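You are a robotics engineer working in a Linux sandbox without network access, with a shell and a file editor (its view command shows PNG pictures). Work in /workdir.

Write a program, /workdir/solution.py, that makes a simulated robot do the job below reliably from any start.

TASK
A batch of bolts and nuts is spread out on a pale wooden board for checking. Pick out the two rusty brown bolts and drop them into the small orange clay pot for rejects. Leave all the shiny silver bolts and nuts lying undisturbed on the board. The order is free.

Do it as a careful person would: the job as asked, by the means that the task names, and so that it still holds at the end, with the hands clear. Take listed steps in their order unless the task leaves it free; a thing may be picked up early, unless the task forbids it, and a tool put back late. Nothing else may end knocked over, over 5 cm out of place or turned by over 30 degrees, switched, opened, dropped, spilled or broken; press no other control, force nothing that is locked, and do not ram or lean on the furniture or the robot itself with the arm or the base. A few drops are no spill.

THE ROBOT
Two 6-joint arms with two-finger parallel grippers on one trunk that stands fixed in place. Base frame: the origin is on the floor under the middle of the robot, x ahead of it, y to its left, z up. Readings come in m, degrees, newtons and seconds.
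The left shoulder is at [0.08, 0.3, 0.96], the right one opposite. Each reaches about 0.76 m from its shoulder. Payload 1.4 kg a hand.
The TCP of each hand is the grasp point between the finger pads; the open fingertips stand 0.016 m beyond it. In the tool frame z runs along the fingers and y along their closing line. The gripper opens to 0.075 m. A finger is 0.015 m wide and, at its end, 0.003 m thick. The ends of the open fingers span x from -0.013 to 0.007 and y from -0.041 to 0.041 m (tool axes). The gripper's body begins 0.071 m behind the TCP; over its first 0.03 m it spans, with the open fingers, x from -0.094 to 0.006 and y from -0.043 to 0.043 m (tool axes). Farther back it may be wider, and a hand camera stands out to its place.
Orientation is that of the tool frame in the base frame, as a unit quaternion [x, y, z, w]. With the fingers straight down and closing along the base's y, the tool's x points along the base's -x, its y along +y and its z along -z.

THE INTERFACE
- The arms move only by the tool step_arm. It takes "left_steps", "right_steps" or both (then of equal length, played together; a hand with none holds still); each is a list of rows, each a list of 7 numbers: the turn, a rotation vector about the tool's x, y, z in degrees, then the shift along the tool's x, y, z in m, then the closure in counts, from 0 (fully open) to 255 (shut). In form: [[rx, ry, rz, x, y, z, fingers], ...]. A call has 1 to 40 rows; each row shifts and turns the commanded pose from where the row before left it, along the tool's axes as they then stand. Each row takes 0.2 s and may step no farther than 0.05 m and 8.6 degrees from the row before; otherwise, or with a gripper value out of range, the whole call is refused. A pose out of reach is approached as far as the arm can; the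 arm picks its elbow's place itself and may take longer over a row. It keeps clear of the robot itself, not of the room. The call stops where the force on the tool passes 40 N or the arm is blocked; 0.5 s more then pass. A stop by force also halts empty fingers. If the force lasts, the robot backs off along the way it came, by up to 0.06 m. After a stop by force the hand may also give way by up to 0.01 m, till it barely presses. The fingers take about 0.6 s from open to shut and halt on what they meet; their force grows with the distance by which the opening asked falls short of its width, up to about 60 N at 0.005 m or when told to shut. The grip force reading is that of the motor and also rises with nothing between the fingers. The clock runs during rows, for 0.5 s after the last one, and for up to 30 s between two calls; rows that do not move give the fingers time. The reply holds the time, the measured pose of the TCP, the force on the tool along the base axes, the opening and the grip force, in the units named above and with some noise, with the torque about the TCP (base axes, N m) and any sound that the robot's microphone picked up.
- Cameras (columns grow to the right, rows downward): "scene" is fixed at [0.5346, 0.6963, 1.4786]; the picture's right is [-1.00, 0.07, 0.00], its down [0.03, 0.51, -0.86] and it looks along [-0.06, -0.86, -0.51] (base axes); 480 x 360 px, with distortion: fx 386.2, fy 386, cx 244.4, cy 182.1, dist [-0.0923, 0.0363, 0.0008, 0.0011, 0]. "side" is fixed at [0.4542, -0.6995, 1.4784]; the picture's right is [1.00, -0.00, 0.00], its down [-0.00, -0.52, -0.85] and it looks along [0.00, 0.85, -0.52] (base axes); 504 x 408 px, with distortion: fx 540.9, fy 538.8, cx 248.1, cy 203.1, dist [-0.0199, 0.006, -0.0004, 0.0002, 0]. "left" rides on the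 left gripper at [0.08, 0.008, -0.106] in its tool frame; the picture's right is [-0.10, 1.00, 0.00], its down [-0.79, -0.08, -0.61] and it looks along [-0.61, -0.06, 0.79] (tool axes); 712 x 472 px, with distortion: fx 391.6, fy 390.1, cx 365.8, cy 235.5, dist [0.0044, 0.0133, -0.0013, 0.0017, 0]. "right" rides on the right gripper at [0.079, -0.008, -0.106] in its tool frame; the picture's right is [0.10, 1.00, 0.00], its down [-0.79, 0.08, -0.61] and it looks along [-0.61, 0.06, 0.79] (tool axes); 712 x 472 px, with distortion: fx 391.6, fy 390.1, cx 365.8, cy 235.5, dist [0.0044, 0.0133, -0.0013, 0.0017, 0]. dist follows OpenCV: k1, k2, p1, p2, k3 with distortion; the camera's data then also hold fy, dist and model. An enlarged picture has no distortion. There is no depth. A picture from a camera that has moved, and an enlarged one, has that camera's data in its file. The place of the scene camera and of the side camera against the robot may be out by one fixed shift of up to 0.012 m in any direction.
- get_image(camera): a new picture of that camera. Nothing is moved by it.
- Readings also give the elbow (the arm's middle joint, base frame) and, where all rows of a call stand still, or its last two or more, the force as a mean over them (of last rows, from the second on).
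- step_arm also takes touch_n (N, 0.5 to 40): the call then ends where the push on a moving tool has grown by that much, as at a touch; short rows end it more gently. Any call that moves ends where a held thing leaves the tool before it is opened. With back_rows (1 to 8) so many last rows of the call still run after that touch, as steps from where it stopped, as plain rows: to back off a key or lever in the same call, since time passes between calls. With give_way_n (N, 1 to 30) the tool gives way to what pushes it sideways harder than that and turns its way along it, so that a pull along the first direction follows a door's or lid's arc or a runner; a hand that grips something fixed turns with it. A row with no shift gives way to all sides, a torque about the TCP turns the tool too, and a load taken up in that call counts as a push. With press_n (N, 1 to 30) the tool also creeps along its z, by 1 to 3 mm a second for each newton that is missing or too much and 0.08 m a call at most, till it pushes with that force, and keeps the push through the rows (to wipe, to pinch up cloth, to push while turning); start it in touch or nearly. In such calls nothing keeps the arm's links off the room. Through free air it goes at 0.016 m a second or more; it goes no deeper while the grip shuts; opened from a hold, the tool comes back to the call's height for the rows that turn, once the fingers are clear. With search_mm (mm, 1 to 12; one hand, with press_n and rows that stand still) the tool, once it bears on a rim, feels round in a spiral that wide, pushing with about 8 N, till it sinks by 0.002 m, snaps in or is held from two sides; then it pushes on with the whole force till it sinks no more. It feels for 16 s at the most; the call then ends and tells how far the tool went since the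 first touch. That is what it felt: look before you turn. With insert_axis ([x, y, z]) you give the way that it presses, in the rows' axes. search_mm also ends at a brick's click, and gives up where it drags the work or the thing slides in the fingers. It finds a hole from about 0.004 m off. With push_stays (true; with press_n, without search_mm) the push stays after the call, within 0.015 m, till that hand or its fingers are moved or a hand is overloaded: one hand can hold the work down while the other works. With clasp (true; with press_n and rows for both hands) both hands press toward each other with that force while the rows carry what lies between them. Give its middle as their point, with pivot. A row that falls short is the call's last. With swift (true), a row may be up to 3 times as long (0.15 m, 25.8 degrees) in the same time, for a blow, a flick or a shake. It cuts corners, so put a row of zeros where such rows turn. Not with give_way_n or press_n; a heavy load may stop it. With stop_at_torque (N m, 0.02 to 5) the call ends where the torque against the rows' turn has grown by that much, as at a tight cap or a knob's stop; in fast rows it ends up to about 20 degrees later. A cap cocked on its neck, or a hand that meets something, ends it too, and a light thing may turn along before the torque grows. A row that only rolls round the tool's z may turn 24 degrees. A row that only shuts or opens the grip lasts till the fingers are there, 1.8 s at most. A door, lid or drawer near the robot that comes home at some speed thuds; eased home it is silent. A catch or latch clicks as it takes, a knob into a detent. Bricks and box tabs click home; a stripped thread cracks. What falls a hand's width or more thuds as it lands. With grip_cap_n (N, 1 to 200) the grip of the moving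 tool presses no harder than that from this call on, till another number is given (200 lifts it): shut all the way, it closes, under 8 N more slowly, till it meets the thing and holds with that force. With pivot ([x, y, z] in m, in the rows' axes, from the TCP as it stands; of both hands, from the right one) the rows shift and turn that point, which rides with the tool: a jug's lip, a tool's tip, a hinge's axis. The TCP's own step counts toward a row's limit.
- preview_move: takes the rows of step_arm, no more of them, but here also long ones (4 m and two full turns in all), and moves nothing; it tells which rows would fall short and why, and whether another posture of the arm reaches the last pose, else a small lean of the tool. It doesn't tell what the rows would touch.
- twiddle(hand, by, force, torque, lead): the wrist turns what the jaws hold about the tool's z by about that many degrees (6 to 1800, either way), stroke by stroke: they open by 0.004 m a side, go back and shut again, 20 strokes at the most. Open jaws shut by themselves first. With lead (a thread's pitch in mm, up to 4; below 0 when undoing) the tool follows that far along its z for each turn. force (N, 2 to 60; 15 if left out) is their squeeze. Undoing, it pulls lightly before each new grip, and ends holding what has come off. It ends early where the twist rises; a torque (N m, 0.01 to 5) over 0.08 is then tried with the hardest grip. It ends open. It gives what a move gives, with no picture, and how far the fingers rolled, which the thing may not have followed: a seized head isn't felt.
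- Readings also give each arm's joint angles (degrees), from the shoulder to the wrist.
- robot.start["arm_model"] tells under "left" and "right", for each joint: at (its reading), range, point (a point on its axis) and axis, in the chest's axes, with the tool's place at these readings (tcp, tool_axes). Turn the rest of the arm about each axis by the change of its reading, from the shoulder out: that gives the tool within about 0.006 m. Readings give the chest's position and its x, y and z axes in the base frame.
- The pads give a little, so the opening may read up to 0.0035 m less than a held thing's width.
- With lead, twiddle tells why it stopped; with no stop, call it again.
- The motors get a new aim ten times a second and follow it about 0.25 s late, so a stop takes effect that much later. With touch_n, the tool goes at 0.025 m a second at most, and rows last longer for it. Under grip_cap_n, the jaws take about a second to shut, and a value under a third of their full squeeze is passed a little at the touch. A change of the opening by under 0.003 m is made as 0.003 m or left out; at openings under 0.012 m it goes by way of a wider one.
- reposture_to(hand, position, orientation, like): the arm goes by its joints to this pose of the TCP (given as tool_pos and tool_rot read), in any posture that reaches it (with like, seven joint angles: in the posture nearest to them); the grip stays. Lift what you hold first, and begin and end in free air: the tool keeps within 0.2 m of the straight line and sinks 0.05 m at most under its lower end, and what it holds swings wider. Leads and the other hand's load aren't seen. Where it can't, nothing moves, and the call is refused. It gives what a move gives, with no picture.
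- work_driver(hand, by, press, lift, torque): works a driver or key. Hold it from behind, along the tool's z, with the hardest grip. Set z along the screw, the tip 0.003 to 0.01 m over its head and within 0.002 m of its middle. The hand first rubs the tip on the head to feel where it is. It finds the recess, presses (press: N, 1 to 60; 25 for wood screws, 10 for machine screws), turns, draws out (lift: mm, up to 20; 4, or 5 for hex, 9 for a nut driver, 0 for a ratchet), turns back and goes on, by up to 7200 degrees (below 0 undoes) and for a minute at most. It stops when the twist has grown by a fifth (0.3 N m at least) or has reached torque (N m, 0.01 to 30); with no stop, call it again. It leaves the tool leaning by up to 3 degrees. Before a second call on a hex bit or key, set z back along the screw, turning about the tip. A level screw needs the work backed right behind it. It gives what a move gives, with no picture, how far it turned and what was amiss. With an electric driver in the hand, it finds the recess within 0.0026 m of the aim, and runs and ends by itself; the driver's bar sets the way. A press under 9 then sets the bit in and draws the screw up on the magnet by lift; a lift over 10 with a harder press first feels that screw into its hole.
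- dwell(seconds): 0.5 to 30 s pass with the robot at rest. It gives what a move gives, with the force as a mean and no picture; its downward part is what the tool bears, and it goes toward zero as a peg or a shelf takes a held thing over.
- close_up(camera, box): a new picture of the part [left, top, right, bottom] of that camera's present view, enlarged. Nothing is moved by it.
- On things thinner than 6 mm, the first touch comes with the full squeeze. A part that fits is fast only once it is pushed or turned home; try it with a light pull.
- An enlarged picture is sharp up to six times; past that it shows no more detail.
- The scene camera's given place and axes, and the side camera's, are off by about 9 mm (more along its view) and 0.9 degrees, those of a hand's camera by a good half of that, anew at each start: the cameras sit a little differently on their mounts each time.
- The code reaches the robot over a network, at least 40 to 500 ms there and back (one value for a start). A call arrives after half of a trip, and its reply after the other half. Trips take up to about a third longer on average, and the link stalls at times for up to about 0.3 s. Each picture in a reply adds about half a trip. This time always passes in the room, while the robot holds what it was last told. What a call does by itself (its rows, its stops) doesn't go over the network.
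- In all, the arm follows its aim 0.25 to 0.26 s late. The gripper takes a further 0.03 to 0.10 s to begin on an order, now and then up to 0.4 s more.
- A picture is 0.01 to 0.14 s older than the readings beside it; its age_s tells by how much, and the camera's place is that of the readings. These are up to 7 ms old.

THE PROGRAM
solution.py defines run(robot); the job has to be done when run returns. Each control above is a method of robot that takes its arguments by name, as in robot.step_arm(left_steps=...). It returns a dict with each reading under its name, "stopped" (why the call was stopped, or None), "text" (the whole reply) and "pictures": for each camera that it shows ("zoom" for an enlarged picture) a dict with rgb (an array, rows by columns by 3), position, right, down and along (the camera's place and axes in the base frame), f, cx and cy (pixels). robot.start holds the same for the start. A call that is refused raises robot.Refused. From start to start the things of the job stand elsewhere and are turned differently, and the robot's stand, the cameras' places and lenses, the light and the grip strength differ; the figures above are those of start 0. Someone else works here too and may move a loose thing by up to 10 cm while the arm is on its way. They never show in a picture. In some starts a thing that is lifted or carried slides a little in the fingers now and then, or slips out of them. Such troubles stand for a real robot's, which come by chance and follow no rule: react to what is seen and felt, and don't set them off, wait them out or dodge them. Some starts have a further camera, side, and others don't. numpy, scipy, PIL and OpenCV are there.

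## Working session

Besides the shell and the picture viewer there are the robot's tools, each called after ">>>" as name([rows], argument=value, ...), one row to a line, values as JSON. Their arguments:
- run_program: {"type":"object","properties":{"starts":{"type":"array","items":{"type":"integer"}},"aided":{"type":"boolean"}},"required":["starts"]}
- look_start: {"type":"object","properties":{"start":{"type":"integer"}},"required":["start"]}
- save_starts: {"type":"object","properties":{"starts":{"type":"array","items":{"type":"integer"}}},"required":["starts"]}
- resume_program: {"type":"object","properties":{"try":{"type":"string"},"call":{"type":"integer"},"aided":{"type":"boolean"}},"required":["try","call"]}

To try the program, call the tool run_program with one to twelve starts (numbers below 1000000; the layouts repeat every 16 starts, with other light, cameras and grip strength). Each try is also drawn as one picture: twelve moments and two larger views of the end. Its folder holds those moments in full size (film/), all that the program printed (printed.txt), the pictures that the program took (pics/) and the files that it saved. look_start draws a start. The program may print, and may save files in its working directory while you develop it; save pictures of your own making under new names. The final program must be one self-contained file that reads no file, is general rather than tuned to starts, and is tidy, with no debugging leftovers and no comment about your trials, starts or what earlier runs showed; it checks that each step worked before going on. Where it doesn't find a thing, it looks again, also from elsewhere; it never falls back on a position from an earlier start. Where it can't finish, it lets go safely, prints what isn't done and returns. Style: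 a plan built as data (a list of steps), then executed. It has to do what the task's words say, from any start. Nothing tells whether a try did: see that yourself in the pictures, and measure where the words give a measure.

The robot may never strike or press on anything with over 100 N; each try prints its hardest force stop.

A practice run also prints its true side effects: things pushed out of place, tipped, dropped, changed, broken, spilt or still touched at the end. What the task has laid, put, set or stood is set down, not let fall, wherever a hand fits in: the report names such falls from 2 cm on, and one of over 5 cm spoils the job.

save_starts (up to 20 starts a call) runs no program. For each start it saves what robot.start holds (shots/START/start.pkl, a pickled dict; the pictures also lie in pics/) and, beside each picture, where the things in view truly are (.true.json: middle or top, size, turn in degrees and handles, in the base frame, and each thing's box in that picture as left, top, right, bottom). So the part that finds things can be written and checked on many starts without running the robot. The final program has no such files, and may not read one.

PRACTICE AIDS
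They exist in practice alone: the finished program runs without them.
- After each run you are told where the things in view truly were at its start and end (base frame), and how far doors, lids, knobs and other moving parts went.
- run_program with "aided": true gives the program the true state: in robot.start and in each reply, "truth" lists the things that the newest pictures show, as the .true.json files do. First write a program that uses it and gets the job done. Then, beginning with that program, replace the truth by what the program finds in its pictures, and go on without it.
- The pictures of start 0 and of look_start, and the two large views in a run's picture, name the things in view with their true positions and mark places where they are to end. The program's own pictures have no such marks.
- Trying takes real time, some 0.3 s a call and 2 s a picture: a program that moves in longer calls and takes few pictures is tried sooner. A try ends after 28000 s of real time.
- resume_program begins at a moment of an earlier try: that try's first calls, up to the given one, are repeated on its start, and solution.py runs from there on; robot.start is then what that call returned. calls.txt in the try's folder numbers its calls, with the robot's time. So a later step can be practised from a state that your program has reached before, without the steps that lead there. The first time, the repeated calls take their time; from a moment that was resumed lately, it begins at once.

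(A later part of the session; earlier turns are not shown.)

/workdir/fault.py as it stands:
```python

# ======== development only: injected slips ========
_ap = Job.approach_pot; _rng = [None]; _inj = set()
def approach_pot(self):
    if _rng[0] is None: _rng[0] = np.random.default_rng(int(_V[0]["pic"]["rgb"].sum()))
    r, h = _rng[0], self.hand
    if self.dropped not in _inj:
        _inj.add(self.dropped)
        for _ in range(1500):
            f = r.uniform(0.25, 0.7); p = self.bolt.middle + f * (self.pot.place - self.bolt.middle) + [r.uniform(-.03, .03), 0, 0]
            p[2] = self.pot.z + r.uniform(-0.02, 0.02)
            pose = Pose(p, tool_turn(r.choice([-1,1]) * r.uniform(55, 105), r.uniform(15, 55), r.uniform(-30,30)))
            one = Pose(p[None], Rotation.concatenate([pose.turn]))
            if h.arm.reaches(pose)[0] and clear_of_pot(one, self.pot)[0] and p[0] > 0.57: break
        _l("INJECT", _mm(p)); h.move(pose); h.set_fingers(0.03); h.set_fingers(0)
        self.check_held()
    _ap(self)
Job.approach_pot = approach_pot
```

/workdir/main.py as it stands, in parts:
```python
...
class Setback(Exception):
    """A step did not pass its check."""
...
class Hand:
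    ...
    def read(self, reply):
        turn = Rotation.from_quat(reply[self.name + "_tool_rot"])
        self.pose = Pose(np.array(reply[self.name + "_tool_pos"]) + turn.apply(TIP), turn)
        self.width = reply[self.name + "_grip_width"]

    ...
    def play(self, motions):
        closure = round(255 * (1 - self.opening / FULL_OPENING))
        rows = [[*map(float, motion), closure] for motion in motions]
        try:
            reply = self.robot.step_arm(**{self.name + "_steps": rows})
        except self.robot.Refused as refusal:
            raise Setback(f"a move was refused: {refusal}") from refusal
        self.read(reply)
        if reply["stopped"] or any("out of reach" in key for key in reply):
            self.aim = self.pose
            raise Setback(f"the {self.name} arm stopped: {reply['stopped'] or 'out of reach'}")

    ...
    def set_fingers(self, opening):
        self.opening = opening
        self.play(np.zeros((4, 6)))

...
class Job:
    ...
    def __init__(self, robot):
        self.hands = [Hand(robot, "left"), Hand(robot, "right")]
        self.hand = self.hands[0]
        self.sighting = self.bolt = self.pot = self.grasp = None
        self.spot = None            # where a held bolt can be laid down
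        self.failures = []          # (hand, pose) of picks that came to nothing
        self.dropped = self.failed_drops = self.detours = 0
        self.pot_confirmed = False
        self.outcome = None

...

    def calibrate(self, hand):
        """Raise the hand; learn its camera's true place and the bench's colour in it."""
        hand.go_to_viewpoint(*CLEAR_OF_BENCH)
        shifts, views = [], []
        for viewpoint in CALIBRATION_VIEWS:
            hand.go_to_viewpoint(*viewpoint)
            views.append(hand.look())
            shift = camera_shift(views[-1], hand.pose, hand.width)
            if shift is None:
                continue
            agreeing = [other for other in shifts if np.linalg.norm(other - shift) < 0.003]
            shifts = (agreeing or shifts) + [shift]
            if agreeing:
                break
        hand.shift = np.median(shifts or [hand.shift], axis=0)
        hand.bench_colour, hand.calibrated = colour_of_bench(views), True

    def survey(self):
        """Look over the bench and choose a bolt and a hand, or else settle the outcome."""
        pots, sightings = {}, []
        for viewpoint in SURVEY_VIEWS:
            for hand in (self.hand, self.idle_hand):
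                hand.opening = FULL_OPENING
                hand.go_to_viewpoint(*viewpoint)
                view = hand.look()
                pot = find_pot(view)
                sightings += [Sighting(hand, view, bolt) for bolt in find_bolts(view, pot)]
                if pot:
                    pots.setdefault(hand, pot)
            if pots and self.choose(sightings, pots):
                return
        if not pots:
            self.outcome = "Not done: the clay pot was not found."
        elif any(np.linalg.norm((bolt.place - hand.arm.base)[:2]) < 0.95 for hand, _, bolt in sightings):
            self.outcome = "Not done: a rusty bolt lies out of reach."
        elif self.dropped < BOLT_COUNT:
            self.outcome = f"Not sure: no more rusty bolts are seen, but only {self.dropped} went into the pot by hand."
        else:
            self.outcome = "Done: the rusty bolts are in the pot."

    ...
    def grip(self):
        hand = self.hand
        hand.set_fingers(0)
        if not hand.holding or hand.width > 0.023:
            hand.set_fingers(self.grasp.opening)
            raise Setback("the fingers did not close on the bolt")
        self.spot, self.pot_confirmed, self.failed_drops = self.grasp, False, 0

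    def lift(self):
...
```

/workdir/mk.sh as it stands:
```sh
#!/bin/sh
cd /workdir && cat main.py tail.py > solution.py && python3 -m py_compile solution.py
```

View /tmp/m.png

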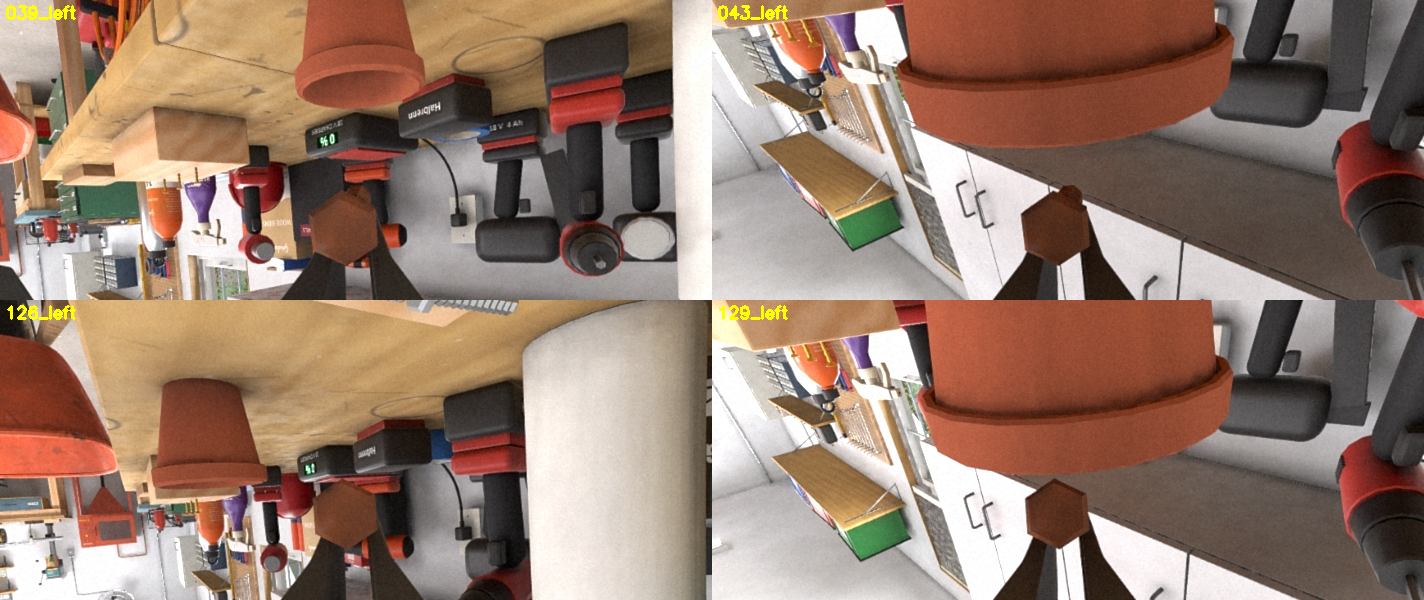

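```bash
cd /workdir && python3 - <<'EOF'
s=open('main.py').read()
def rep(a,b):
    global s
    assert s.count(a)==1,(s.count(a),a)
    s=s.replace(a,b)
rep('''f"Not sure: no more rusty bolts are seen, but only {self.dropped} went into the pot by hand."''',
    '''f"Not sure: no rusty bolt is left in sight, but only {self.dropped} went in by hand."''')
rep('''    def calibrate(self, hand):
''','''    @staticmethod
    def calibrate(hand):
''')
open('main.py','w').write(s)
EOF
python3 -m py_compile main.py && cp main.py solution.py && sed -n 565,625p solution.py && sed -n 724,770p solution.py; python3 -c "print([(s,s%16) for s in (20000,20003,20006,20009,20010,20012,20015,310005,420019,530031,640014,750009)])"
```

```text
    points = poses.tip + np.array([poses.turn.apply(point) for point in HULL]) - pot.place
    return ((np.linalg.norm(points[..., :2], axis=-1) > POT_RADIUS + 0.015) | (points[..., 2] > 0.018)).all(axis=0)


def finger_crowding(view, tips, heading, opening):
    """The share of the fingers' room that silver parts take up, for each grasp."""
    along, across = direction(heading), direction(heading + 90)
    points = [tips + 0.005 * UP + ahead * along + side * (opening[:, None] / 2 + out) * across
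              for ahead in (-0.016, -0.008, 0, 0.008) for side in (-1, 1) for out in (-0.004, 0.001, 0.005)]
    return view.on_mask(view.silver, np.array(points)).mean(axis=0)


def camera_crowding(sighting, bolt, poses):
    """How nearly, from 0 to 1, each grasp brings the camera down onto the board, as the wide view shows that."""
    view, offsets = sighting.view, poses.turn.apply(CAMERA)
    beneath = poses.tip - bolt.middle + sighting.bolt.middle + offsets * [1, 1, 0] + ring(0.022, 0.006, 8)[:, None]
    over_bench = np.any([view.on_mask(view.bare_bench, beneath + [0, aside, 0]) for aside in (-0.2, 0.2)], axis=0)
    lowness = np.clip((0.06 - offsets[:, 2]) / 0.02, 0, 1)
    return lowness * (over_bench & view.on_mask(view.pale_wood | view.silver, beneath)).mean(axis=0)


def grasp_tips(bolt, heading, tilt, lean, slide, opening):
    """Where the fingertips stand to take the shank clear of the head."""
    head_first = np.abs(wrapped(heading - bolt.yaw)) < 90
    along = slide + np.where(head_first, np.maximum(0.0135 + 0.0155 * np.tan(np.radians(tilt)), 0.022), 0.028)
    rise = np.abs(np.sin(np.radians(lean))) * (opening / 2 + 0.0025)
    aside = -np.tan(np.radians(lean)) * (rise - 0.0075)
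    return (bolt.place + np.outer(along, direction(bolt.yaw)) + np.outer(rise - HEAD_RISE, UP)
            + aside[:, None] * direction(heading + 90))


def choose_grasp(hand, bolt, pot, view, sighting, failed_turns):
    """The cheapest grasp within reach, or None; its lead is how far the tips stand past the bolt's balance point."""
    tilts = [*range(0, 40, 5), *range(40, 57, 2)]
    options = itertools.product((0, 180), (0, -10, 10, -20, 20, -32, 32), tilts, (0, -12, 12, -22, 22), (0, 0.009))
    end, skew, tilt, lean, slide = np.array(list(options)).T
    heading = wrapped(bolt.yaw + end + skew)
    opening = 0.025 + 0.00025 * np.abs(skew)
    poses = Pose(grasp_tips(bolt, heading, tilt, lean, slide, opening), tool_turn(heading, tilt, lean))
    off_board = view.on_mask(view.bare_bench, bolt.middle + ring(0.02, 0, 24)).mean() > 0.45
    camera_risk = (off_board | (np.abs(heading) > 25)) * camera_crowding(sighting, bolt, poses)
    cost = (np.abs(skew) / 7 + np.abs(lean) / 5 + np.maximum(tilt - 44, 0) / 3.5 + np.abs(tilt - 30) / 40
            + 60 * slide + 30 * finger_crowding(view, poses.tip, heading, opening) + 10 * camera_risk)
    for turn in failed_turns:
        cost += 2.5 * np.exp(-np.degrees((poses.turn * turn.inv()).magnitude()) / 15)
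    outward = np.abs(wrapped(heading - hand.heading_to(bolt.place))) < 100
    usable = outward & clear_of_pot(poses, pot) & (camera_risk < 0.65)
    best = first_reachable(hand, poses, heading, np.flatnonzero(usable)[cost[usable].argsort()])
    if best is None:
        return None
    lead = (poses.tip[best] - bolt.place - 0.35 * bolt.length * direction(bolt.yaw)) @ direction(heading[best])
    return Grasp(Pose(poses.tip[best], poses.turn[best]), heading[best], tilt[best], opening[best], lead, cost[best])


def inspection_pose(hand, bolt):
    heading = hand.heading_to(bolt.middle)
    return hand.steepest_pose(bolt.middle + hover_offset(heading, 0.08, 0.095), heading, 28, 60)


def release_pose(hand, pot, grasp):
    """The bolt's low end over the middle of the pot, tilted up so that it goes in end first; or None."""
    def survey(self):
        """Look over the bench and choose a bolt and a hand, or else settle the outcome."""
        pots, sightings = {}, []
        for viewpoint in SURVEY_VIEWS:
            for hand in (self.hand, self.idle_hand):
                hand.opening = FULL_OPENING
                hand.go_to_viewpoint(*viewpoint)
                view = hand.look()
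                pot = find_pot(view)
                sightings += [Sighting(hand, view, bolt) for bolt in find_bolts(view, pot)]
                if pot:
                    pots.setdefault(hand, pot)
            if pots and self.choose(sightings, pots):
                return
        if not pots:
            self.outcome = "Not done: the clay pot was not found."
        elif any(np.linalg.norm((bolt.place - hand.arm.base)[:2]) < 0.95 for hand, _, bolt in sightings):
            self.outcome = "Not done: a rusty bolt lies out of reach."
        elif self.dropped < BOLT_COUNT:
            self.outcome = f"Not sure: no rusty bolt is left in sight, but only {self.dropped} went in by hand."
        else:
            self.outcome = "Done: the rusty bolts are in the pot."

    def choose(self, sightings, pots):
        """Take on the easiest pair of bolt and hand, from the pot outward; False if no bolt is near enough."""
        any_pot, options = next(iter(pots.values())), []
        carries = [np.linalg.norm((sighting.bolt.place - any_pot.place)[:2]) for sighting in sightings]
        for hand, (sighting, carry) in itertools.product(self.hands, zip(sightings, carries)):
            bolt, pot = sighting.bolt, pots.get(hand, any_pot)
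            if inspection_pose(hand, bolt) is None:
                continue
            failed_turns = self.failed_turns(hand, bolt)
            grasp = choose_grasp(hand, bolt, pot, sighting.view, sighting, failed_turns)
            cost = grasp.cost + 5 * (release_pose(hand, pot, grasp) is None) if grasp else 30
            cost += 2 * (sighting.hand is not hand) + 1.5 * len(failed_turns) + 8 * (carry > min(carries) + 0.05)
            options.append((cost, hand, sighting, pot))
        if options:
            _, self.hand, self.sighting, self.pot = min(options, key=lambda option: option[0])
            self.bolt = self.sighting.bolt
        return bool(options)

    def failed_turns(self, hand, bolt):
        """How the hand was turned each time that it failed at this place."""
        return [pose.turn for tried, pose in self.failures
                if tried is hand and np.linalg.norm((pose.tip - bolt.middle)[:2]) < 0.045]

    # Picking
[(20000, 0), (20003, 3), (20006, 6), (20009, 9), (20010, 10), (20012, 12), (20015, 15), (310005, 5), (420019, 3), (530031, 15), (640014, 14), (750009, 9)]
```

>>> run_program(starts=[20000,20003,20006,20009,20010,20012,20015,310005,420019,530031,640014,750009])

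```text
start 20000: the program ran to its end; ended at 145 s after 89 calls; force stops 0; side effects: none; picture: runs/016_start20000/film.png
truly, at the start (base frame, m): scrap bolt middle [0.6, 0.155, 0.906], turned 0.0 degrees; clay pot middle [0.574, -0.202, 0.921], turned 37.0 degrees; scrap bolt middle [0.63, 0.075, 0.906], turned 0.0 degrees; hex bolt middle [0.594, 0.115, 0.905], turned 0.0 degrees; hex bolt middle [0.583, 0.195, 0.904], turned 0.0 degrees; hex bolt middle [0.627, 0.045, 0.905], turned -1.0 degrees; hex bolt middle [0.635, 0.132, 0.903], turned 0.0 degrees; hex bolt middle [0.636, 0.204, 0.903], turned 0.0 degrees; hex bolt middle [0.58, 0.034, 0.904], turned -3.0 degrees; hex nut middle [0.64, 0.155, 0.904], turned 0.0 degrees; hex nut middle [0.547, 0.075, 0.905], turned 0.0 degrees; sign board middle [0.59, 0.115, 0.889], turned 90.0 degrees; wood block middle [0.775, 0.2, 0.925], turned -85.0 degrees; yellow sponge middle [0.8, 0.425, 0.9]; deck screw middle [0.6, -0.67, 0.981], slid to 0.0 (shut 0.0, open 0.027); battery pack middle [0.83, -0.35, 0.911], turned 8.0 degrees
truly, at the end (base frame, m): scrap bolt middle [0.58, -0.208, 0.913], turned 50.0 degrees; clay pot middle [0.574, -0.202, 0.921], turned 37.0 degrees; scrap bolt middle [0.567, -0.19, 0.918], turned 150.0 degrees; hex bolt middle [0.594, 0.115, 0.905], turned 0.0 degrees; hex bolt middle [0.583, 0.195, 0.904], turned 0.0 degrees; hex bolt middle [0.627, 0.045, 0.905], turned -1.0 degrees; hex bolt middle [0.636, 0.132, 0.903], turned 0.0 degrees; hex bolt middle [0.637, 0.204, 0.903], turned 0.0 degrees; hex bolt middle [0.58, 0.034, 0.904], turned -3.0 degrees; hex nut middle [0.64, 0.155, 0.904], turned 0.0 degrees; hex nut middle [0.547, 0.075,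 0.905], turned 0.0 degrees; sign board middle [0.59, 0.115, 0.889], turned 90.0 degrees; cordless drill chuck middle [0.768, -0.146, 1.107], turned to 0.0 degrees (shut 0.0, open 360.0); wood block middle [0.775, 0.2, 0.925], turned -85.0 degrees
truly, parts that move: deck screw slides from 0 (shut) to 27 (open) mm: 0 at the start, 0 to 0 on the way, 0 at the end; cordless drill chuck turns from 0 (shut) to 360 (open) degrees: 0 at the start, 0 to 0 on the way, 0 at the end; cordless drill trigger slides from 0 (shut) to 8 (open) mm: -0 at the start, -0 to -0 on the way, -0 at the end
Done: the rusty bolts are in the pot.

start 20003: the program ran to its end; ended at 126 s after 84 calls; force stops 0; side effects: none; picture: runs/016_start20003/film.png
truly, at the start (base frame, m): scrap bolt middle [0.65, 0.152, 0.906], turned 0.0 degrees; clay pot middle [0.69, -0.092, 0.921], turned -25.0 degrees; scrap bolt middle [0.68, 0.072, 0.906], turned 0.0 degrees; hex bolt middle [0.644, 0.112, 0.905], turned 0.0 degrees; hex bolt middle [0.633, 0.192, 0.904], turned 0.0 degrees; hex bolt middle [0.677, 0.042, 0.905], turned -1.0 degrees; hex bolt middle [0.685, 0.129, 0.903], turned 0.0 degrees; hex bolt middle [0.686, 0.201, 0.903], turned 0.0 degrees; hex bolt middle [0.63, 0.031, 0.904], turned -3.0 degrees; hex nut middle [0.69, 0.152, 0.904], turned 0.0 degrees; hex nut middle [0.597, 0.072, 0.905], turned 0.0 degrees; sign board middle [0.64, 0.112, 0.889], turned 90.0 degrees; deck screw middle [0.65, -0.62, 0.981], slid to 0.0 (shut 0.0, open 0.027); wood block middle [0.825, 0.25, 0.925], turned -85.0 degrees
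truly, at the end (base frame, m): scrap bolt middle [0.692, -0.084, 0.919], turned 3.0 degrees; clay pot middle [0.691, -0.091, 0.921], turned -24.0 degrees; scrap bolt middle [0.694, -0.097, 0.914], turned -15.0 degrees; hex bolt middle [0.644, 0.112, 0.905], turned 0.0 degrees; hex bolt middle [0.633, 0.192, 0.904], turned 0.0 degrees; hex bolt middle [0.677, 0.042, 0.905], turned -1.0 degrees; hex bolt middle [0.686, 0.129, 0.903], turned 0.0 degrees; hex bolt middle [0.687, 0.201, 0.903], turned 0.0 degrees; hex bolt middle [0.63, 0.031, 0.904], turned -3.0 degrees; hex nut middle [0.69, 0.152, 0.904], turned 0.0 degrees; hex nut middle [0.597, 0.072, 0.905], turned 0.0 degrees; sign board middle [0.64, 0.112, 0.889], turned 90.0 degrees
truly, parts that move: deck screw slides from 0 (shut) to 27 (open) mm: 0 at the start, 0 to 0 on the way, 0 at the end; cordless drill chuck turns from 0 (shut) to 360 (open) degrees: 0 at the start, 0 to 0 on the way, 0 at the end; cordless drill trigger slides from 0 (shut) to 8 (open) mm: -0 at the start, -0 to -0 on the way, -0 at the end
release: the left arm stopped: out of reach
Not sure: no rusty bolt is left in sight, but only 1 went in by hand.

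start 20006: the program ran to its end; ended at 126 s after 86 calls; force stops 0; side effects: none; picture: runs/016_start20006/film.png
truly, at the start (base frame, m): scrap bolt middle [0.65, 0.262, 0.906], turned 0.0 degrees; clay pot middle [0.588, -0.09, 0.921], turned -179.0 degrees; scrap bolt middle [0.68, 0.182, 0.906], turned 0.0 degrees; hex bolt middle [0.644, 0.222, 0.905], turned 0.0 degrees; hex bolt middle [0.633, 0.302, 0.904], turned 0.0 degrees; hex bolt middle [0.677, 0.152, 0.905], turned -1.0 degrees; hex bolt middle [0.685, 0.239, 0.903], turned 0.0 degrees; hex bolt middle [0.686, 0.311, 0.903], turned 0.0 degrees; hex bolt middle [0.63, 0.141, 0.904], turned -3.0 degrees; hex nut middle [0.69, 0.262, 0.904], turned 0.0 degrees; hex nut middle [0.597, 0.182, 0.905], turned 0.0 degrees; sign board middle [0.64, 0.222, 0.889], turned 90.0 degrees; wood block middle [0.825, 0.25, 0.925], turned -85.0 degrees
truly, at the end (base frame, m): scrap bolt middle [0.589, -0.102, 0.912], turned -43.0 degrees; clay pot middle [0.589, -0.09, 0.921], turned -178.0 degrees; scrap bolt middle [0.594, -0.078, 0.916], turned 129.0 degrees; hex bolt middle [0.644, 0.222, 0.905], turned 0.0 degrees; hex bolt middle [0.633, 0.302, 0.904], turned 0.0 degrees; hex bolt middle [0.677, 0.152, 0.905], turned -1.0 degrees; hex bolt middle [0.686, 0.239, 0.903], turned 0.0 degrees; hex bolt middle [0.687, 0.311, 0.903], turned 0.0 degrees; hex bolt middle [0.63, 0.141, 0.904], turned -3.0 degrees; hex nut middle [0.69, 0.262, 0.904], turned 0.0 degrees; hex nut middle [0.597, 0.182, 0.905], turned 0.0 degrees; sign board middle [0.64, 0.222, 0.889], turned 90.0 degrees
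truly, parts that move: cordless drill chuck turns from 0 (shut) to 360 (open) degrees: 0 at the start, 0 to 0 on the way, 0 at the end; cordless drill trigger slides from 0 (shut) to 8 (open) mm: -0 at the start, -0 to -0 on the way, -0 at the end; deck screw slides from 0 (shut) to 27 (open) mm: 0 at the start, 0 to 0 on the way, 0 at the end
Done: the rusty bolts are in the pot.

start 20009: the program ran to its end; ended at 132 s after 83 calls; force stops 0; side effects: none; picture: runs/016_start20009/film.png
truly, at the start (base frame, m): scrap bolt middle [0.65, 0.333, 0.906], turned 0.0 degrees; clay pot middle [0.624, -0.01, 0.921], turned 36.0 degrees; scrap bolt middle [0.68, 0.253, 0.906], turned 0.0 degrees; hex bolt middle [0.644, 0.293, 0.905], turned 0.0 degrees; hex bolt middle [0.633, 0.373, 0.904], turned 0.0 degrees; hex bolt middle [0.677, 0.223, 0.905], turned -1.0 degrees; hex bolt middle [0.685, 0.31, 0.903], turned 0.0 degrees; hex bolt middle [0.686, 0.382, 0.903], turned 0.0 degrees; hex bolt middle [0.63, 0.212, 0.904], turned -3.0 degrees; hex nut middle [0.69, 0.333, 0.904], turned 0.0 degrees; hex nut middle [0.597, 0.253, 0.905], turned 0.0 degrees; sign board middle [0.64, 0.293, 0.889], turned 90.0 degrees; wood block middle [0.825, 0.3, 0.925], turned -85.0 degrees; screw board middle [0.65, -0.65, 0.918], turned -90.0 degrees
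truly, at the end (base frame, m): scrap bolt middle [0.622, -0.025, 0.913], turned -19.0 degrees; clay pot middle [0.624, -0.01, 0.921], turned 36.0 degrees; scrap bolt middle [0.623, -0.004, 0.913], turned 152.0 degrees; hex bolt middle [0.644, 0.293, 0.905], turned 0.0 degrees; hex bolt middle [0.633, 0.373, 0.904], turned 0.0 degrees; hex bolt middle [0.677, 0.224, 0.905], turned -1.0 degrees; hex bolt middle [0.686, 0.311, 0.903], turned 0.0 degrees; hex bolt middle [0.687, 0.382, 0.903], turned 0.0 degrees; hex bolt middle [0.63, 0.213, 0.904], turned -3.0 degrees; hex nut middle [0.69, 0.333, 0.904], turned 0.0 degrees; hex nut middle [0.597, 0.253, 0.905], turned 0.0 degrees; sign board middle [0.64, 0.293, 0.889], turned 90.0 degrees
truly, parts that move: cordless drill chuck turns from 0 (shut) to 360 (open) degrees: 0 at the start, 0 to 0 on the way, 0 at the end; cordless drill trigger slides from 0 (shut) to 8 (open) mm: -0 at the start, -0 to -0 on the way, -0 at the end; deck screw slides from 0 (shut) to 27 (open) mm: 0 at the start, 0 to 0 on the way, 0 at the end
Done: the rusty bolts are in the pot.

start 20010: the program ran to its end; ended at 132 s after 91 calls; force stops 0; side effects: none; picture: runs/016_start20010/film.png
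truly, at the start (base frame, m): scrap bolt middle [0.6, 0.327, 0.906], turned 0.0 degrees; clay pot middle [0.621, -0.023, 0.921], turned -105.0 degrees; scrap bolt middle [0.63, 0.247, 0.906], turned 0.0 degrees; hex bolt middle [0.594, 0.287, 0.905], turned 0.0 degrees; hex bolt middle [0.583, 0.367, 0.904], turned 0.0 degrees; hex bolt middle [0.627, 0.217, 0.905], turned -1.0 degrees; hex bolt middle [0.635, 0.304, 0.903], turned 0.0 degrees; hex bolt middle [0.636, 0.376, 0.903], turned 0.0 degrees; hex bolt middle [0.58, 0.206, 0.904], turned -3.0 degrees; hex nut middle [0.64, 0.327, 0.904], turned 0.0 degrees; hex nut middle [0.547, 0.247, 0.905], turned 0.0 degrees; sign board middle [0.59, 0.287, 0.889], turned 90.0 degrees; wood block middle [0.775, 0.3, 0.925], turned -85.0 degrees; screw board middle [0.6, -0.65, 0.918], turned -90.0 degrees
truly, at the end (base frame, m): scrap bolt middle [0.63, -0.011, 0.913], turned 21.0 degrees; clay pot middle [0.621, -0.023, 0.921], turned -105.0 degrees; scrap bolt middle [0.615, -0.025, 0.914], turned 161.0 degrees; hex bolt middle [0.594, 0.287, 0.905], turned 0.0 degrees; hex bolt middle [0.583, 0.367, 0.904], turned 0.0 degrees; hex bolt middle [0.627, 0.217, 0.905], turned -1.0 degrees; hex bolt middle [0.636, 0.304, 0.903], turned 0.0 degrees; hex bolt middle [0.637, 0.376, 0.903], turned 0.0 degrees; hex bolt middle [0.58, 0.206, 0.904], turned -3.0 degrees; hex nut middle [0.64, 0.327, 0.904], turned 0.0 degrees; hex nut middle [0.547, 0.247, 0.905], turned 0.0 degrees; sign board middle [0.59, 0.287, 0.889], turned 90.0 degrees; wood block middle [0.775, 0.3, 0.925], turned -85.0 degrees; cordless drill chuck middle [0.768, -0.046, 1.107], turned to 0.0 degrees (shut 0.0, open 360.0)
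truly, parts that move: deck screw slides from 0 (shut) to 27 (open) mm: 0 at the start, 0 to 0 on the way, 0 at the end; cordless drill chuck turns from 0 (shut) to 360 (open) degrees: 0 at the start, 0 to 0 on the way, 0 at the end; cordless drill trigger slides from 0 (shut) to 8 (open) mm: -0 at the start, -0 to -0 on the way, -0 at the end
Done: the rusty bolts are in the pot.

start 20012: the program ran to its end; ended at 121 s after 81 calls; force stops 0; side effects: none; picture: runs/016_start20012/film.png
truly, at the start (base frame, m): scrap bolt middle [0.65, -0.027, 0.906], turned 0.0 degrees; clay pot middle [0.593, -0.349, 0.921], turned -75.0 degrees; scrap bolt middle [0.68, -0.107, 0.906], turned 0.0 degrees; hex bolt middle [0.644, -0.067, 0.905], turned 0.0 degrees; hex bolt middle [0.633, 0.013, 0.904], turned 0.0 degrees; hex bolt middle [0.677, -0.137, 0.905], turned -1.0 degrees; hex bolt middle [0.685, -0.05, 0.903], turned 0.0 degrees; hex bolt middle [0.686, 0.022, 0.903], turned 0.0 degrees; hex bolt middle [0.63, -0.148, 0.904], turned -3.0 degrees; hex nut middle [0.69, -0.027, 0.904], turned 0.0 degrees; hex nut middle [0.597, -0.107, 0.905], turned 0.0 degrees; sign board middle [0.64, -0.067, 0.889], turned 90.0 degrees; wood block middle [0.825, 0.25, 0.925], turned -85.0 degrees
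truly, at the end (base frame, m): scrap bolt middle [0.585, -0.363, 0.914], turned -174.0 degrees; clay pot middle [0.593, -0.349, 0.921], turned -75.0 degrees; scrap bolt middle [0.579, -0.347, 0.917], turned -157.0 degrees; hex bolt middle [0.644, -0.067, 0.905], turned 0.0 degrees; hex bolt middle [0.633, 0.013, 0.904], turned 0.0 degrees; hex bolt middle [0.677, -0.136, 0.905], turned -1.0 degrees; hex bolt middle [0.685, -0.049, 0.903], turned 0.0 degrees; hex bolt middle [0.687, 0.022, 0.903], turned 0.0 degrees; hex bolt middle [0.63, -0.147, 0.904], turned -3.0 degrees; hex nut middle [0.69, -0.027, 0.904], turned 0.0 degrees; hex nut middle [0.597, -0.107, 0.905], turned 0.0 degrees; sign board middle [0.64, -0.067, 0.889], turned 90.0 degrees
truly, parts that move: cordless drill chuck turns from 0 (shut) to 360 (open) degrees: 0 at the start, 0 to 0 on the way, 0 at the end; cordless drill trigger slides from 0 (shut) to 8 (open) mm: -0 at the start, -0 to -0 on the way, -0 at the end; deck screw slides from 0 (shut) to 27 (open) mm: 0 at the start, 0 to 0 on the way, 0 at the end
Done: the rusty bolts are in the pot.

start 20015: the program ran to its end; ended at 237 s after 148 calls; force stops 0; side effects: none; picture: runs/016_start20015/film.png
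truly, at the start (base frame, m): scrap bolt middle [0.6, 0.217, 0.906], turned 0.0 degrees; clay pot middle [0.671, -0.147, 0.921], turned -50.0 degrees; scrap bolt middle [0.63, 0.137, 0.906], turned 0.0 degrees; hex bolt middle [0.594, 0.177, 0.905], turned 0.0 degrees; hex bolt middle [0.583, 0.257, 0.904], turned 0.0 degrees; hex bolt middle [0.627, 0.107, 0.905], turned -1.0 degrees; hex bolt middle [0.635, 0.194, 0.903], turned 0.0 degrees; hex bolt middle [0.636, 0.266, 0.903], turned 0.0 degrees; hex bolt middle [0.58, 0.096, 0.904], turned -3.0 degrees; hex nut middle [0.64, 0.217, 0.904], turned 0.0 degrees; hex nut middle [0.547, 0.137, 0.905], turned 0.0 degrees; sign board middle [0.59, 0.177, 0.889], turned 90.0 degrees; wood block middle [0.775, 0.3, 0.925], turned -85.0 degrees; screw board middle [0.6, -0.65, 0.918], turned -90.0 degrees; battery pack middle [0.83, -0.25, 0.911], turned 8.0 degrees
truly, at the end (base frame, m): scrap bolt middle [0.67, -0.146, 0.905], turned 128.0 degrees; clay pot middle [0.671, -0.147, 0.921], turned -49.0 degrees; scrap bolt middle [0.656, -0.151, 0.918], turned -127.0 degrees; hex bolt middle [0.594, 0.177, 0.905], turned 0.0 degrees; hex bolt middle [0.583, 0.257, 0.904], turned 0.0 degrees; hex bolt middle [0.627, 0.107, 0.905], turned -1.0 degrees; hex bolt middle [0.636, 0.194, 0.903], turned 0.0 degrees; hex bolt middle [0.637, 0.266, 0.903], turned 0.0 degrees; hex bolt middle [0.58, 0.096, 0.904], turned -3.0 degrees; hex nut middle [0.64, 0.217, 0.904], turned 0.0 degrees; hex nut middle [0.547, 0.137, 0.905], turned 0.0 degrees; sign board middle [0.59, 0.177, 0.889], turned 90.0 degrees; wood block middle [0.775, 0.3, 0.925], turned -85.0 degrees; cordless drill chuck middle [0.768, -0.046, 1.107],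 turned to 0.0 degrees (shut 0.0, open 360.0)
truly, parts that move: cordless drill chuck turns from 0 (shut) to 360 (open) degrees: 0 at the start, 0 to 0 on the way, 0 at the end; deck screw slides from 0 (shut) to 27 (open) mm: 0 at the start, 0 to 0 on the way, 0 at the end; cordless drill trigger slides from 0 (shut) to 8 (open) mm: -0 at the start, -0 to -0 on the way, -0 at the end; cordless drill direction switch turns from -28 (shut) to 28 (open) degrees: -28 at the start, -28 to -28 on the way, -28 at the end
Done: the rusty bolts are in the pot.

start 310005: the program ran to its end; ended at 267 s after 178 calls; force stops 0; side effects: none; picture: runs/016_start310005/film.png
truly, at the start (base frame, m): scrap bolt middle [0.65, 0.117, 0.906], turned 0.0 degrees; clay pot middle [0.608, -0.235, 0.921], turned 147.0 degrees; scrap bolt middle [0.68, 0.037, 0.906], turned 0.0 degrees; hex bolt middle [0.644, 0.077, 0.905], turned 0.0 degrees; hex bolt middle [0.633, 0.157, 0.904], turned 0.0 degrees; hex bolt middle [0.677, 0.007, 0.905], turned -1.0 degrees; hex bolt middle [0.685, 0.094, 0.903], turned 0.0 degrees; hex bolt middle [0.686, 0.166, 0.903], turned 0.0 degrees; hex bolt middle [0.63, -0.004, 0.904], turned -3.0 degrees; hex nut middle [0.69, 0.117, 0.904], turned 0.0 degrees; hex nut middle [0.597, 0.037, 0.905], turned 0.0 degrees; sign board middle [0.64, 0.077, 0.889], turned 90.0 degrees; wood block middle [0.825, 0.2, 0.925], turned -85.0 degrees
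truly, at the end (base frame, m): scrap bolt middle [0.619, -0.239, 0.913], turned 162.0 degrees; clay pot middle [0.609, -0.235, 0.921], turned 147.0 degrees; scrap bolt middle [0.595, -0.24, 0.918], turned -152.0 degrees; hex bolt middle [0.644, 0.077, 0.905], turned 0.0 degrees; hex bolt middle [0.633, 0.157, 0.904], turned 0.0 degrees; hex bolt middle [0.677, 0.007, 0.905], turned -1.0 degrees; hex bolt middle [0.685, 0.094, 0.903], turned 0.0 degrees; hex bolt middle [0.687, 0.166, 0.903], turned 0.0 degrees; hex bolt middle [0.63, -0.004, 0.904], turned -3.0 degrees; hex nut middle [0.69, 0.117, 0.904], turned 0.0 degrees; hex nut middle [0.597, 0.037, 0.905], turned 0.0 degrees; sign board middle [0.64, 0.077, 0.889], turned 90.0 degrees
truly, parts that move: cordless drill chuck turns from 0 (shut) to 360 (open) degrees: 0 at the start, 0 to 0 on the way, 0 at the end; cordless drill trigger slides from 0 (shut) to 8 (open) mm: -0 at the start, -0 to -0 on the way, -0 at the end; deck screw slides from 0 (shut) to 27 (open) mm: 0 at the start, 0 to 0 on the way, 0 at the end
centre_over_pot: the pot is not under the bolt
centre_over_pot: the pot is not under the bolt
Done: the rusty bolts are in the pot.

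start 420019: the program ran to its end; ended at 128 s after 82 calls; force stops 0; side effects: none; picture: runs/016_start420019/film.png
truly, at the start (base frame, m): scrap bolt middle [0.65, 0.152, 0.906], turned 0.0 degrees; clay pot middle [0.69, -0.092, 0.921], turned -25.0 degrees; scrap bolt middle [0.68, 0.072, 0.906], turned 0.0 degrees; hex bolt middle [0.644, 0.112, 0.905], turned 0.0 degrees; hex bolt middle [0.633, 0.192, 0.904], turned 0.0 degrees; hex bolt middle [0.677, 0.042, 0.905], turned -1.0 degrees; hex bolt middle [0.685, 0.129, 0.903], turned 0.0 degrees; hex bolt middle [0.686, 0.201, 0.903], turned 0.0 degrees; hex bolt middle [0.63, 0.031, 0.904], turned -3.0 degrees; hex nut middle [0.69, 0.152, 0.904], turned 0.0 degrees; hex nut middle [0.597, 0.072, 0.905], turned 0.0 degrees; sign board middle [0.64, 0.112, 0.889], turned 90.0 degrees; deck screw middle [0.65, -0.62, 0.981], slid to 0.0 (shut 0.0, open 0.027); wood block middle [0.825, 0.25, 0.925], turned -85.0 degrees
truly, at the end (base frame, m): scrap bolt middle [0.691, -0.085, 0.919], turned 9.0 degrees; clay pot middle [0.691, -0.093, 0.921], turned -25.0 degrees; scrap bolt middle [0.695, -0.095, 0.913], turned -29.0 degrees; hex bolt middle [0.644, 0.112, 0.905], turned 0.0 degrees; hex bolt middle [0.633, 0.192, 0.904], turned 0.0 degrees; hex bolt middle [0.677, 0.042, 0.905], turned -1.0 degrees; hex bolt middle [0.686, 0.129, 0.903], turned 0.0 degrees; hex bolt middle [0.687, 0.201, 0.903], turned 0.0 degrees; hex bolt middle [0.63, 0.031, 0.904], turned -3.0 degrees; hex nut middle [0.69, 0.152, 0.904], turned 0.0 degrees; hex nut middle [0.597, 0.072, 0.905], turned 0.0 degrees; sign board middle [0.64, 0.112, 0.889], turned 90.0 degrees
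truly, parts that move: deck screw slides from 0 (shut) to 27 (open) mm: 0 at the start, 0 to 0 on the way, 0 at the end; cordless drill chuck turns from 0 (shut) to 360 (open) degrees: 0 at the start, 0 to 0 on the way, 0 at the end; cordless drill trigger slides from 0 (shut) to 8 (open) mm: -0 at the start, -0 to -0 on the way, -0 at the end
Done: the rusty bolts are in the pot.

start 530031: the program ran to its end; ended at 266 s after 149 calls; force stops 0; side effects: none; picture: runs/016_start530031/film.png
truly, at the start (base frame, m): scrap bolt middle [0.6, 0.217, 0.906], turned 0.0 degrees; clay pot middle [0.671, -0.147, 0.921], turned -50.0 degrees; scrap bolt middle [0.63, 0.137, 0.906], turned 0.0 degrees; hex bolt middle [0.594, 0.177, 0.905], turned 0.0 degrees; hex bolt middle [0.583, 0.257, 0.904], turned 0.0 degrees; hex bolt middle [0.627, 0.107, 0.905], turned -1.0 degrees; hex bolt middle [0.635, 0.194, 0.903], turned 0.0 degrees; hex bolt middle [0.636, 0.266, 0.903], turned 0.0 degrees; hex bolt middle [0.58, 0.096, 0.904], turned -3.0 degrees; hex nut middle [0.64, 0.217, 0.904], turned 0.0 degrees; hex nut middle [0.547, 0.137, 0.905], turned 0.0 degrees; sign board middle [0.59, 0.177, 0.889], turned 90.0 degrees; deck screw middle [0.6, -0.57, 0.981], slid to 0.0 (shut 0.0, open 0.027); wood block middle [0.775, 0.3, 0.925], turned -85.0 degrees; screw board middle [0.6, -0.65, 0.918], turned -90.0 degrees; battery pack middle [0.83, -0.25, 0.911], turned 8.0 degrees
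truly, at the end (base frame, m): scrap bolt middle [0.669, -0.133, 0.913], turned 68.0 degrees; clay pot middle [0.669, -0.147, 0.921], turned -50.0 degrees; scrap bolt middle [0.682, -0.148, 0.918], turned 87.0 degrees; hex bolt middle [0.594, 0.177, 0.905], turned 0.0 degrees; hex bolt middle [0.583, 0.257, 0.904], turned 0.0 degrees; hex bolt middle [0.627, 0.107, 0.905], turned -1.0 degrees; hex bolt middle [0.636, 0.194, 0.903], turned 0.0 degrees; hex bolt middle [0.637, 0.266, 0.903], turned 0.0 degrees; hex bolt middle [0.58, 0.096, 0.904], turned -3.0 degrees; hex nut middle [0.64, 0.217, 0.904], turned 0.0 degrees; hex nut middle [0.547, 0.137, 0.905], turned 0.0 degrees; sign board middle [0.59, 0.177, 0.889], turned 90.0 degrees; deck screw middle [0.6, -0.57, 0.981], slid to 0.0 (shut 0.0, open 0.027); wood block middle [0.775, 0.3, 0.925], turned -85.0 degrees; cordless drill chuck middle [0.768, -0.046, 1.107], turned to 0.0 degrees (shut 0.0, open 360.0)
truly, parts that move: deck screw slides from 0 (shut) to 27 (open) mm: 0 at the start, 0 to 0 on the way, 0 at the end; cordless drill chuck turns from 0 (shut) to 360 (open) degrees: 0 at the start, 0 to 0 on the way, 0 at the end; cordless drill trigger slides from 0 (shut) to 8 (open) mm: -0 at the start, -0 to -0 on the way, -0 at the end; cordless drill direction switch turns from -28 (shut) to 28 (open) degrees: -28 at the start, -28 to -28 on the way, -28 at the end
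Done: the rusty bolts are in the pot.

start 640014: the program ran to its end; ended at 128 s after 85 calls; force stops 0; side effects: none; picture: runs/016_start640014/film.png
truly, at the start (base frame, m): scrap bolt middle [0.6, 0.088, 0.906], turned 0.0 degrees; clay pot middle [0.549, -0.301, 0.921], turned -50.0 degrees; scrap bolt middle [0.63, 0.008, 0.906], turned 0.0 degrees; hex bolt middle [0.594, 0.048, 0.905], turned 0.0 degrees; hex bolt middle [0.583, 0.128, 0.904], turned 0.0 degrees; hex bolt middle [0.627, -0.022, 0.905], turned -1.0 degrees; hex bolt middle [0.635, 0.065, 0.903], turned 0.0 degrees; hex bolt middle [0.636, 0.137, 0.903], turned 0.0 degrees; hex bolt middle [0.58, -0.033, 0.904], turned -3.0 degrees; hex nut middle [0.64, 0.088, 0.904], turned 0.0 degrees; hex nut middle [0.547, 0.008, 0.905], turned 0.0 degrees; sign board middle [0.59, 0.048, 0.889], turned 90.0 degrees; wood block middle [0.775, 0.3, 0.925], turned -85.0 degrees; screw board middle [0.6, -0.65, 0.918], turned -90.0 degrees; battery pack middle [0.83, -0.25, 0.911], turned 8.0 degrees
truly, at the end (base frame, m): scrap bolt middle [0.541, -0.304, 0.913], turned 104.0 degrees; clay pot middle [0.549, -0.3, 0.921], turned -49.0 degrees; scrap bolt middle [0.554, -0.311, 0.915], turned -120.0 degrees; hex bolt middle [0.594, 0.048, 0.905], turned 0.0 degrees; hex bolt middle [0.583, 0.128, 0.904], turned 0.0 degrees; hex bolt middle [0.627, -0.022, 0.905], turned -1.0 degrees; hex bolt middle [0.636, 0.063, 0.903], turned 3.0 degrees; hex bolt middle [0.637, 0.137, 0.903], turned 0.0 degrees; hex bolt middle [0.58, -0.033, 0.904], turned -3.0 degrees; hex nut middle [0.64, 0.088, 0.904], turned -1.0 degrees; hex nut middle [0.547, 0.008, 0.905], turned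 0.0 degrees; sign board middle [0.59, 0.048, 0.889], turned 90.0 degrees; wood block middle [0.775, 0.3, 0.925], turned -85.0 degrees; cordless drill chuck middle [0.768, -0.046, 1.107], turned to 0.0 degrees (shut 0.0, open 360.0)
truly, parts that move: deck screw slides from 0 (shut) to 27 (open) mm: 0 at the start, 0 to 0 on the way, 0 at the end; cordless drill chuck turns from 0 (shut) to 360 (open) degrees: 0 at the start, 0 to 0 on the way, 0 at the end; cordless drill trigger slides from 0 (shut) to 8 (open) mm: -0 at the start, -0 to -0 on the way, -0 at the end
Done: the rusty bolts are in the pot.

start 750009: the program ran to its end; ended at 133 s after 81 calls; force stops 0; side effects: none; picture: runs/016_start750009/film.png
truly, at the start (base frame, m): scrap bolt middle [0.65, 0.333, 0.906], turned 0.0 degrees; clay pot middle [0.624, -0.01, 0.921], turned 36.0 degrees; scrap bolt middle [0.68, 0.253, 0.906], turned 0.0 degrees; hex bolt middle [0.644, 0.293, 0.905], turned 0.0 degrees; hex bolt middle [0.633, 0.373, 0.904], turned 0.0 degrees; hex bolt middle [0.677, 0.223, 0.905], turned -1.0 degrees; hex bolt middle [0.685, 0.31, 0.903], turned 0.0 degrees; hex bolt middle [0.686, 0.382, 0.903], turned 0.0 degrees; hex bolt middle [0.63, 0.212, 0.904], turned -3.0 degrees; hex nut middle [0.69, 0.333, 0.904], turned 0.0 degrees; hex nut middle [0.597, 0.253, 0.905], turned 0.0 degrees; sign board middle [0.64, 0.293, 0.889], turned 90.0 degrees; wood block middle [0.825, 0.3, 0.925], turned -85.0 degrees; screw board middle [0.65, -0.65, 0.918], turned -90.0 degrees
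truly, at the end (base frame, m): scrap bolt middle [0.635, -0.018, 0.913], turned -90.0 degrees; clay pot middle [0.625, -0.01, 0.921], turned 36.0 degrees; scrap bolt middle [0.62, -0.025, 0.917], turned -50.0 degrees; hex bolt middle [0.644, 0.293, 0.905], turned 0.0 degrees; hex bolt middle [0.633, 0.373, 0.904], turned 0.0 degrees; hex bolt middle [0.677, 0.223, 0.905], turned -1.0 degrees; hex bolt middle [0.686, 0.31, 0.903], turned 0.0 degrees; hex bolt middle [0.687, 0.382, 0.903], turned 0.0 degrees; hex bolt middle [0.63, 0.212, 0.904], turned -3.0 degrees; hex nut middle [0.69, 0.333, 0.904], turned 0.0 degrees; hex nut middle [0.597, 0.253, 0.905], turned 0.0 degrees; sign board middle [0.64, 0.293, 0.889], turned 90.0 degrees
truly, parts that move: deck screw slides from 0 (shut) to 27 (open) mm: 0 at the start, 0 to 0 on the way, 0 at the end; cordless drill chuck turns from 0 (shut) to 360 (open) degrees: 0 at the start, 0 to 0 on the way, 0 at the end; cordless drill trigger slides from 0 (shut) to 8 (open) mm: -0 at the start, -0 to -0 on the way, -0 at the end
Done: the rusty bolts are in the pot.
```

```bash
cd /workdir && cat runs/016_start20003/printed.txt; sed -n 26,48p runs/016_start20003/calls.txt | cut -c1-200; grep -h "reach" runs/0*/log.txt | grep -v SETBACK | cut -c1-330 | head -8
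```

```text
release: the left arm stopped: out of reach
Not sure: no rusty bolt is left in sight, but only 1 went in by hand.
26 31.4 s step_arm
27 32.6 s step_arm
28 33.5 s step_arm
29 35.1 s step_arm
30 37.5 s step_arm
31 39.0 s step_arm
32 42.1 s step_arm
33 42.1 s get_image
34 47.2 s step_arm
35 49.0 s step_arm
36 49.0 s get_image
37 51.0 s step_arm
38 52.8 s step_arm
39 54.2 s step_arm
40 58.1 s step_arm
41 58.2 s get_image
42 61.7 s step_arm
43 61.8 s get_image
44 66.2 s step_arm
45 68.6 s step_arm
46 68.6 s get_image
47 71.5 s step_arm
48 73.2 s step_arm
```

View /workdir/runs/016_start20003/film.png

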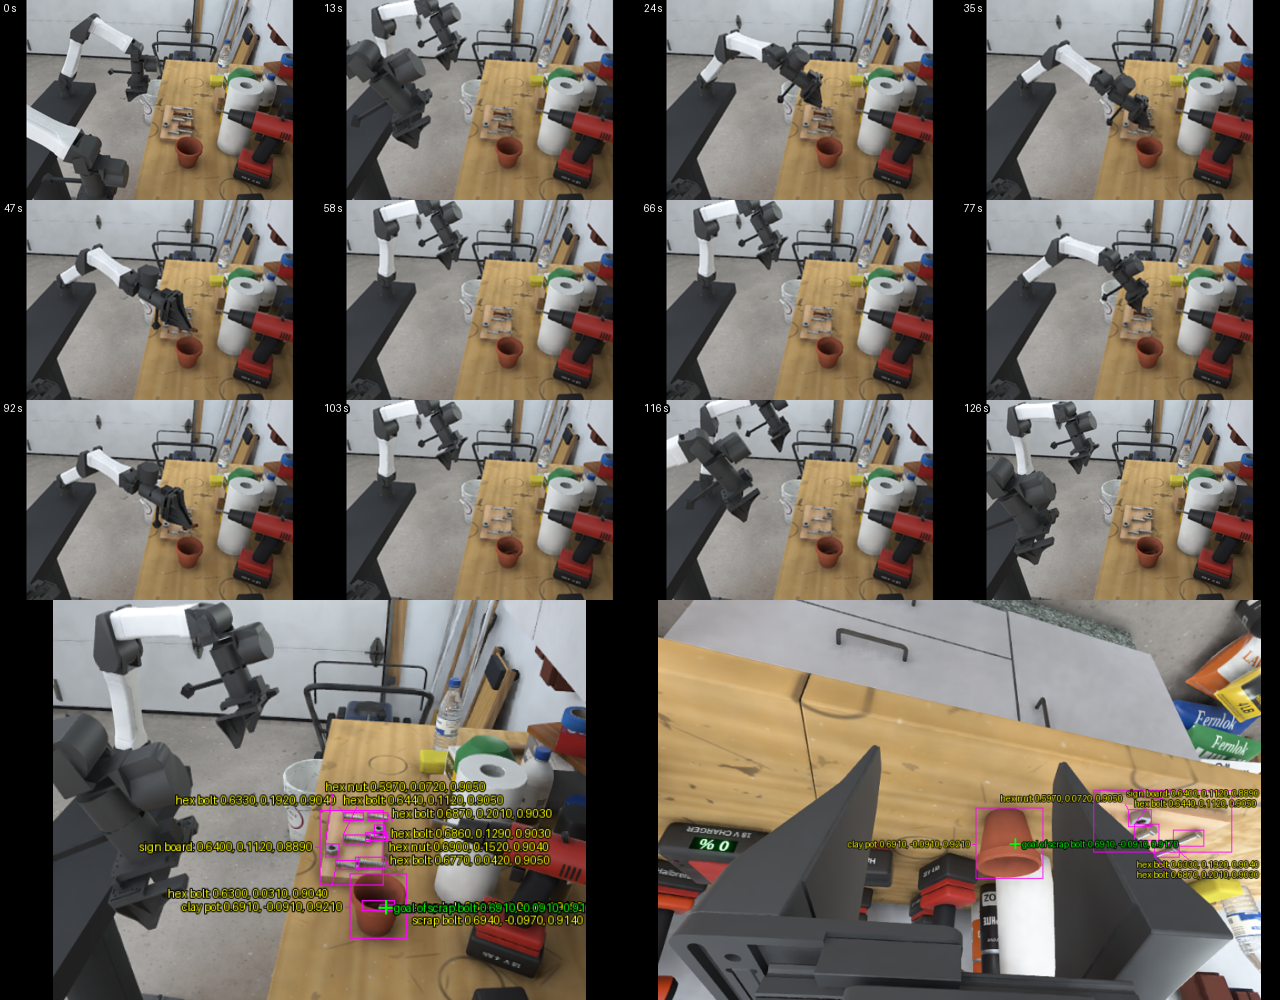

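```bash
cd /workdir && python3 - <<'EOF'
s=open('main.py').read()
def rep(a,b):
    global s
    assert s.count(a)==1,(s.count(a),a)
    s=s.replace(a,b)
rep('''        if reply["stopped"] or any("out of reach" in key for key in reply):
''','''        fell_short = np.any(motions) and any("out of reach" in key for key in reply)
        if reply["stopped"] or fell_short:
''')
rep('''        hand = self.hand
        hand.set_fingers(0)
''','''        hand = self.hand
        self.spot, self.pot_confirmed, self.failed_drops = self.grasp, False, 0
        hand.set_fingers(0)
''')
rep('''            raise Setback("the fingers did not close on the bolt")
        self.spot, self.pot_confirmed, self.failed_drops = self.grasp, False, 0
''','''            raise Setback("the fingers did not close on the bolt")
''')
open('main.py','w').write(s)
EOF
./mk.sh && cat fault.py >> solution.py && python3 -m py_compile solution.py && echo built
```

```text
built
```

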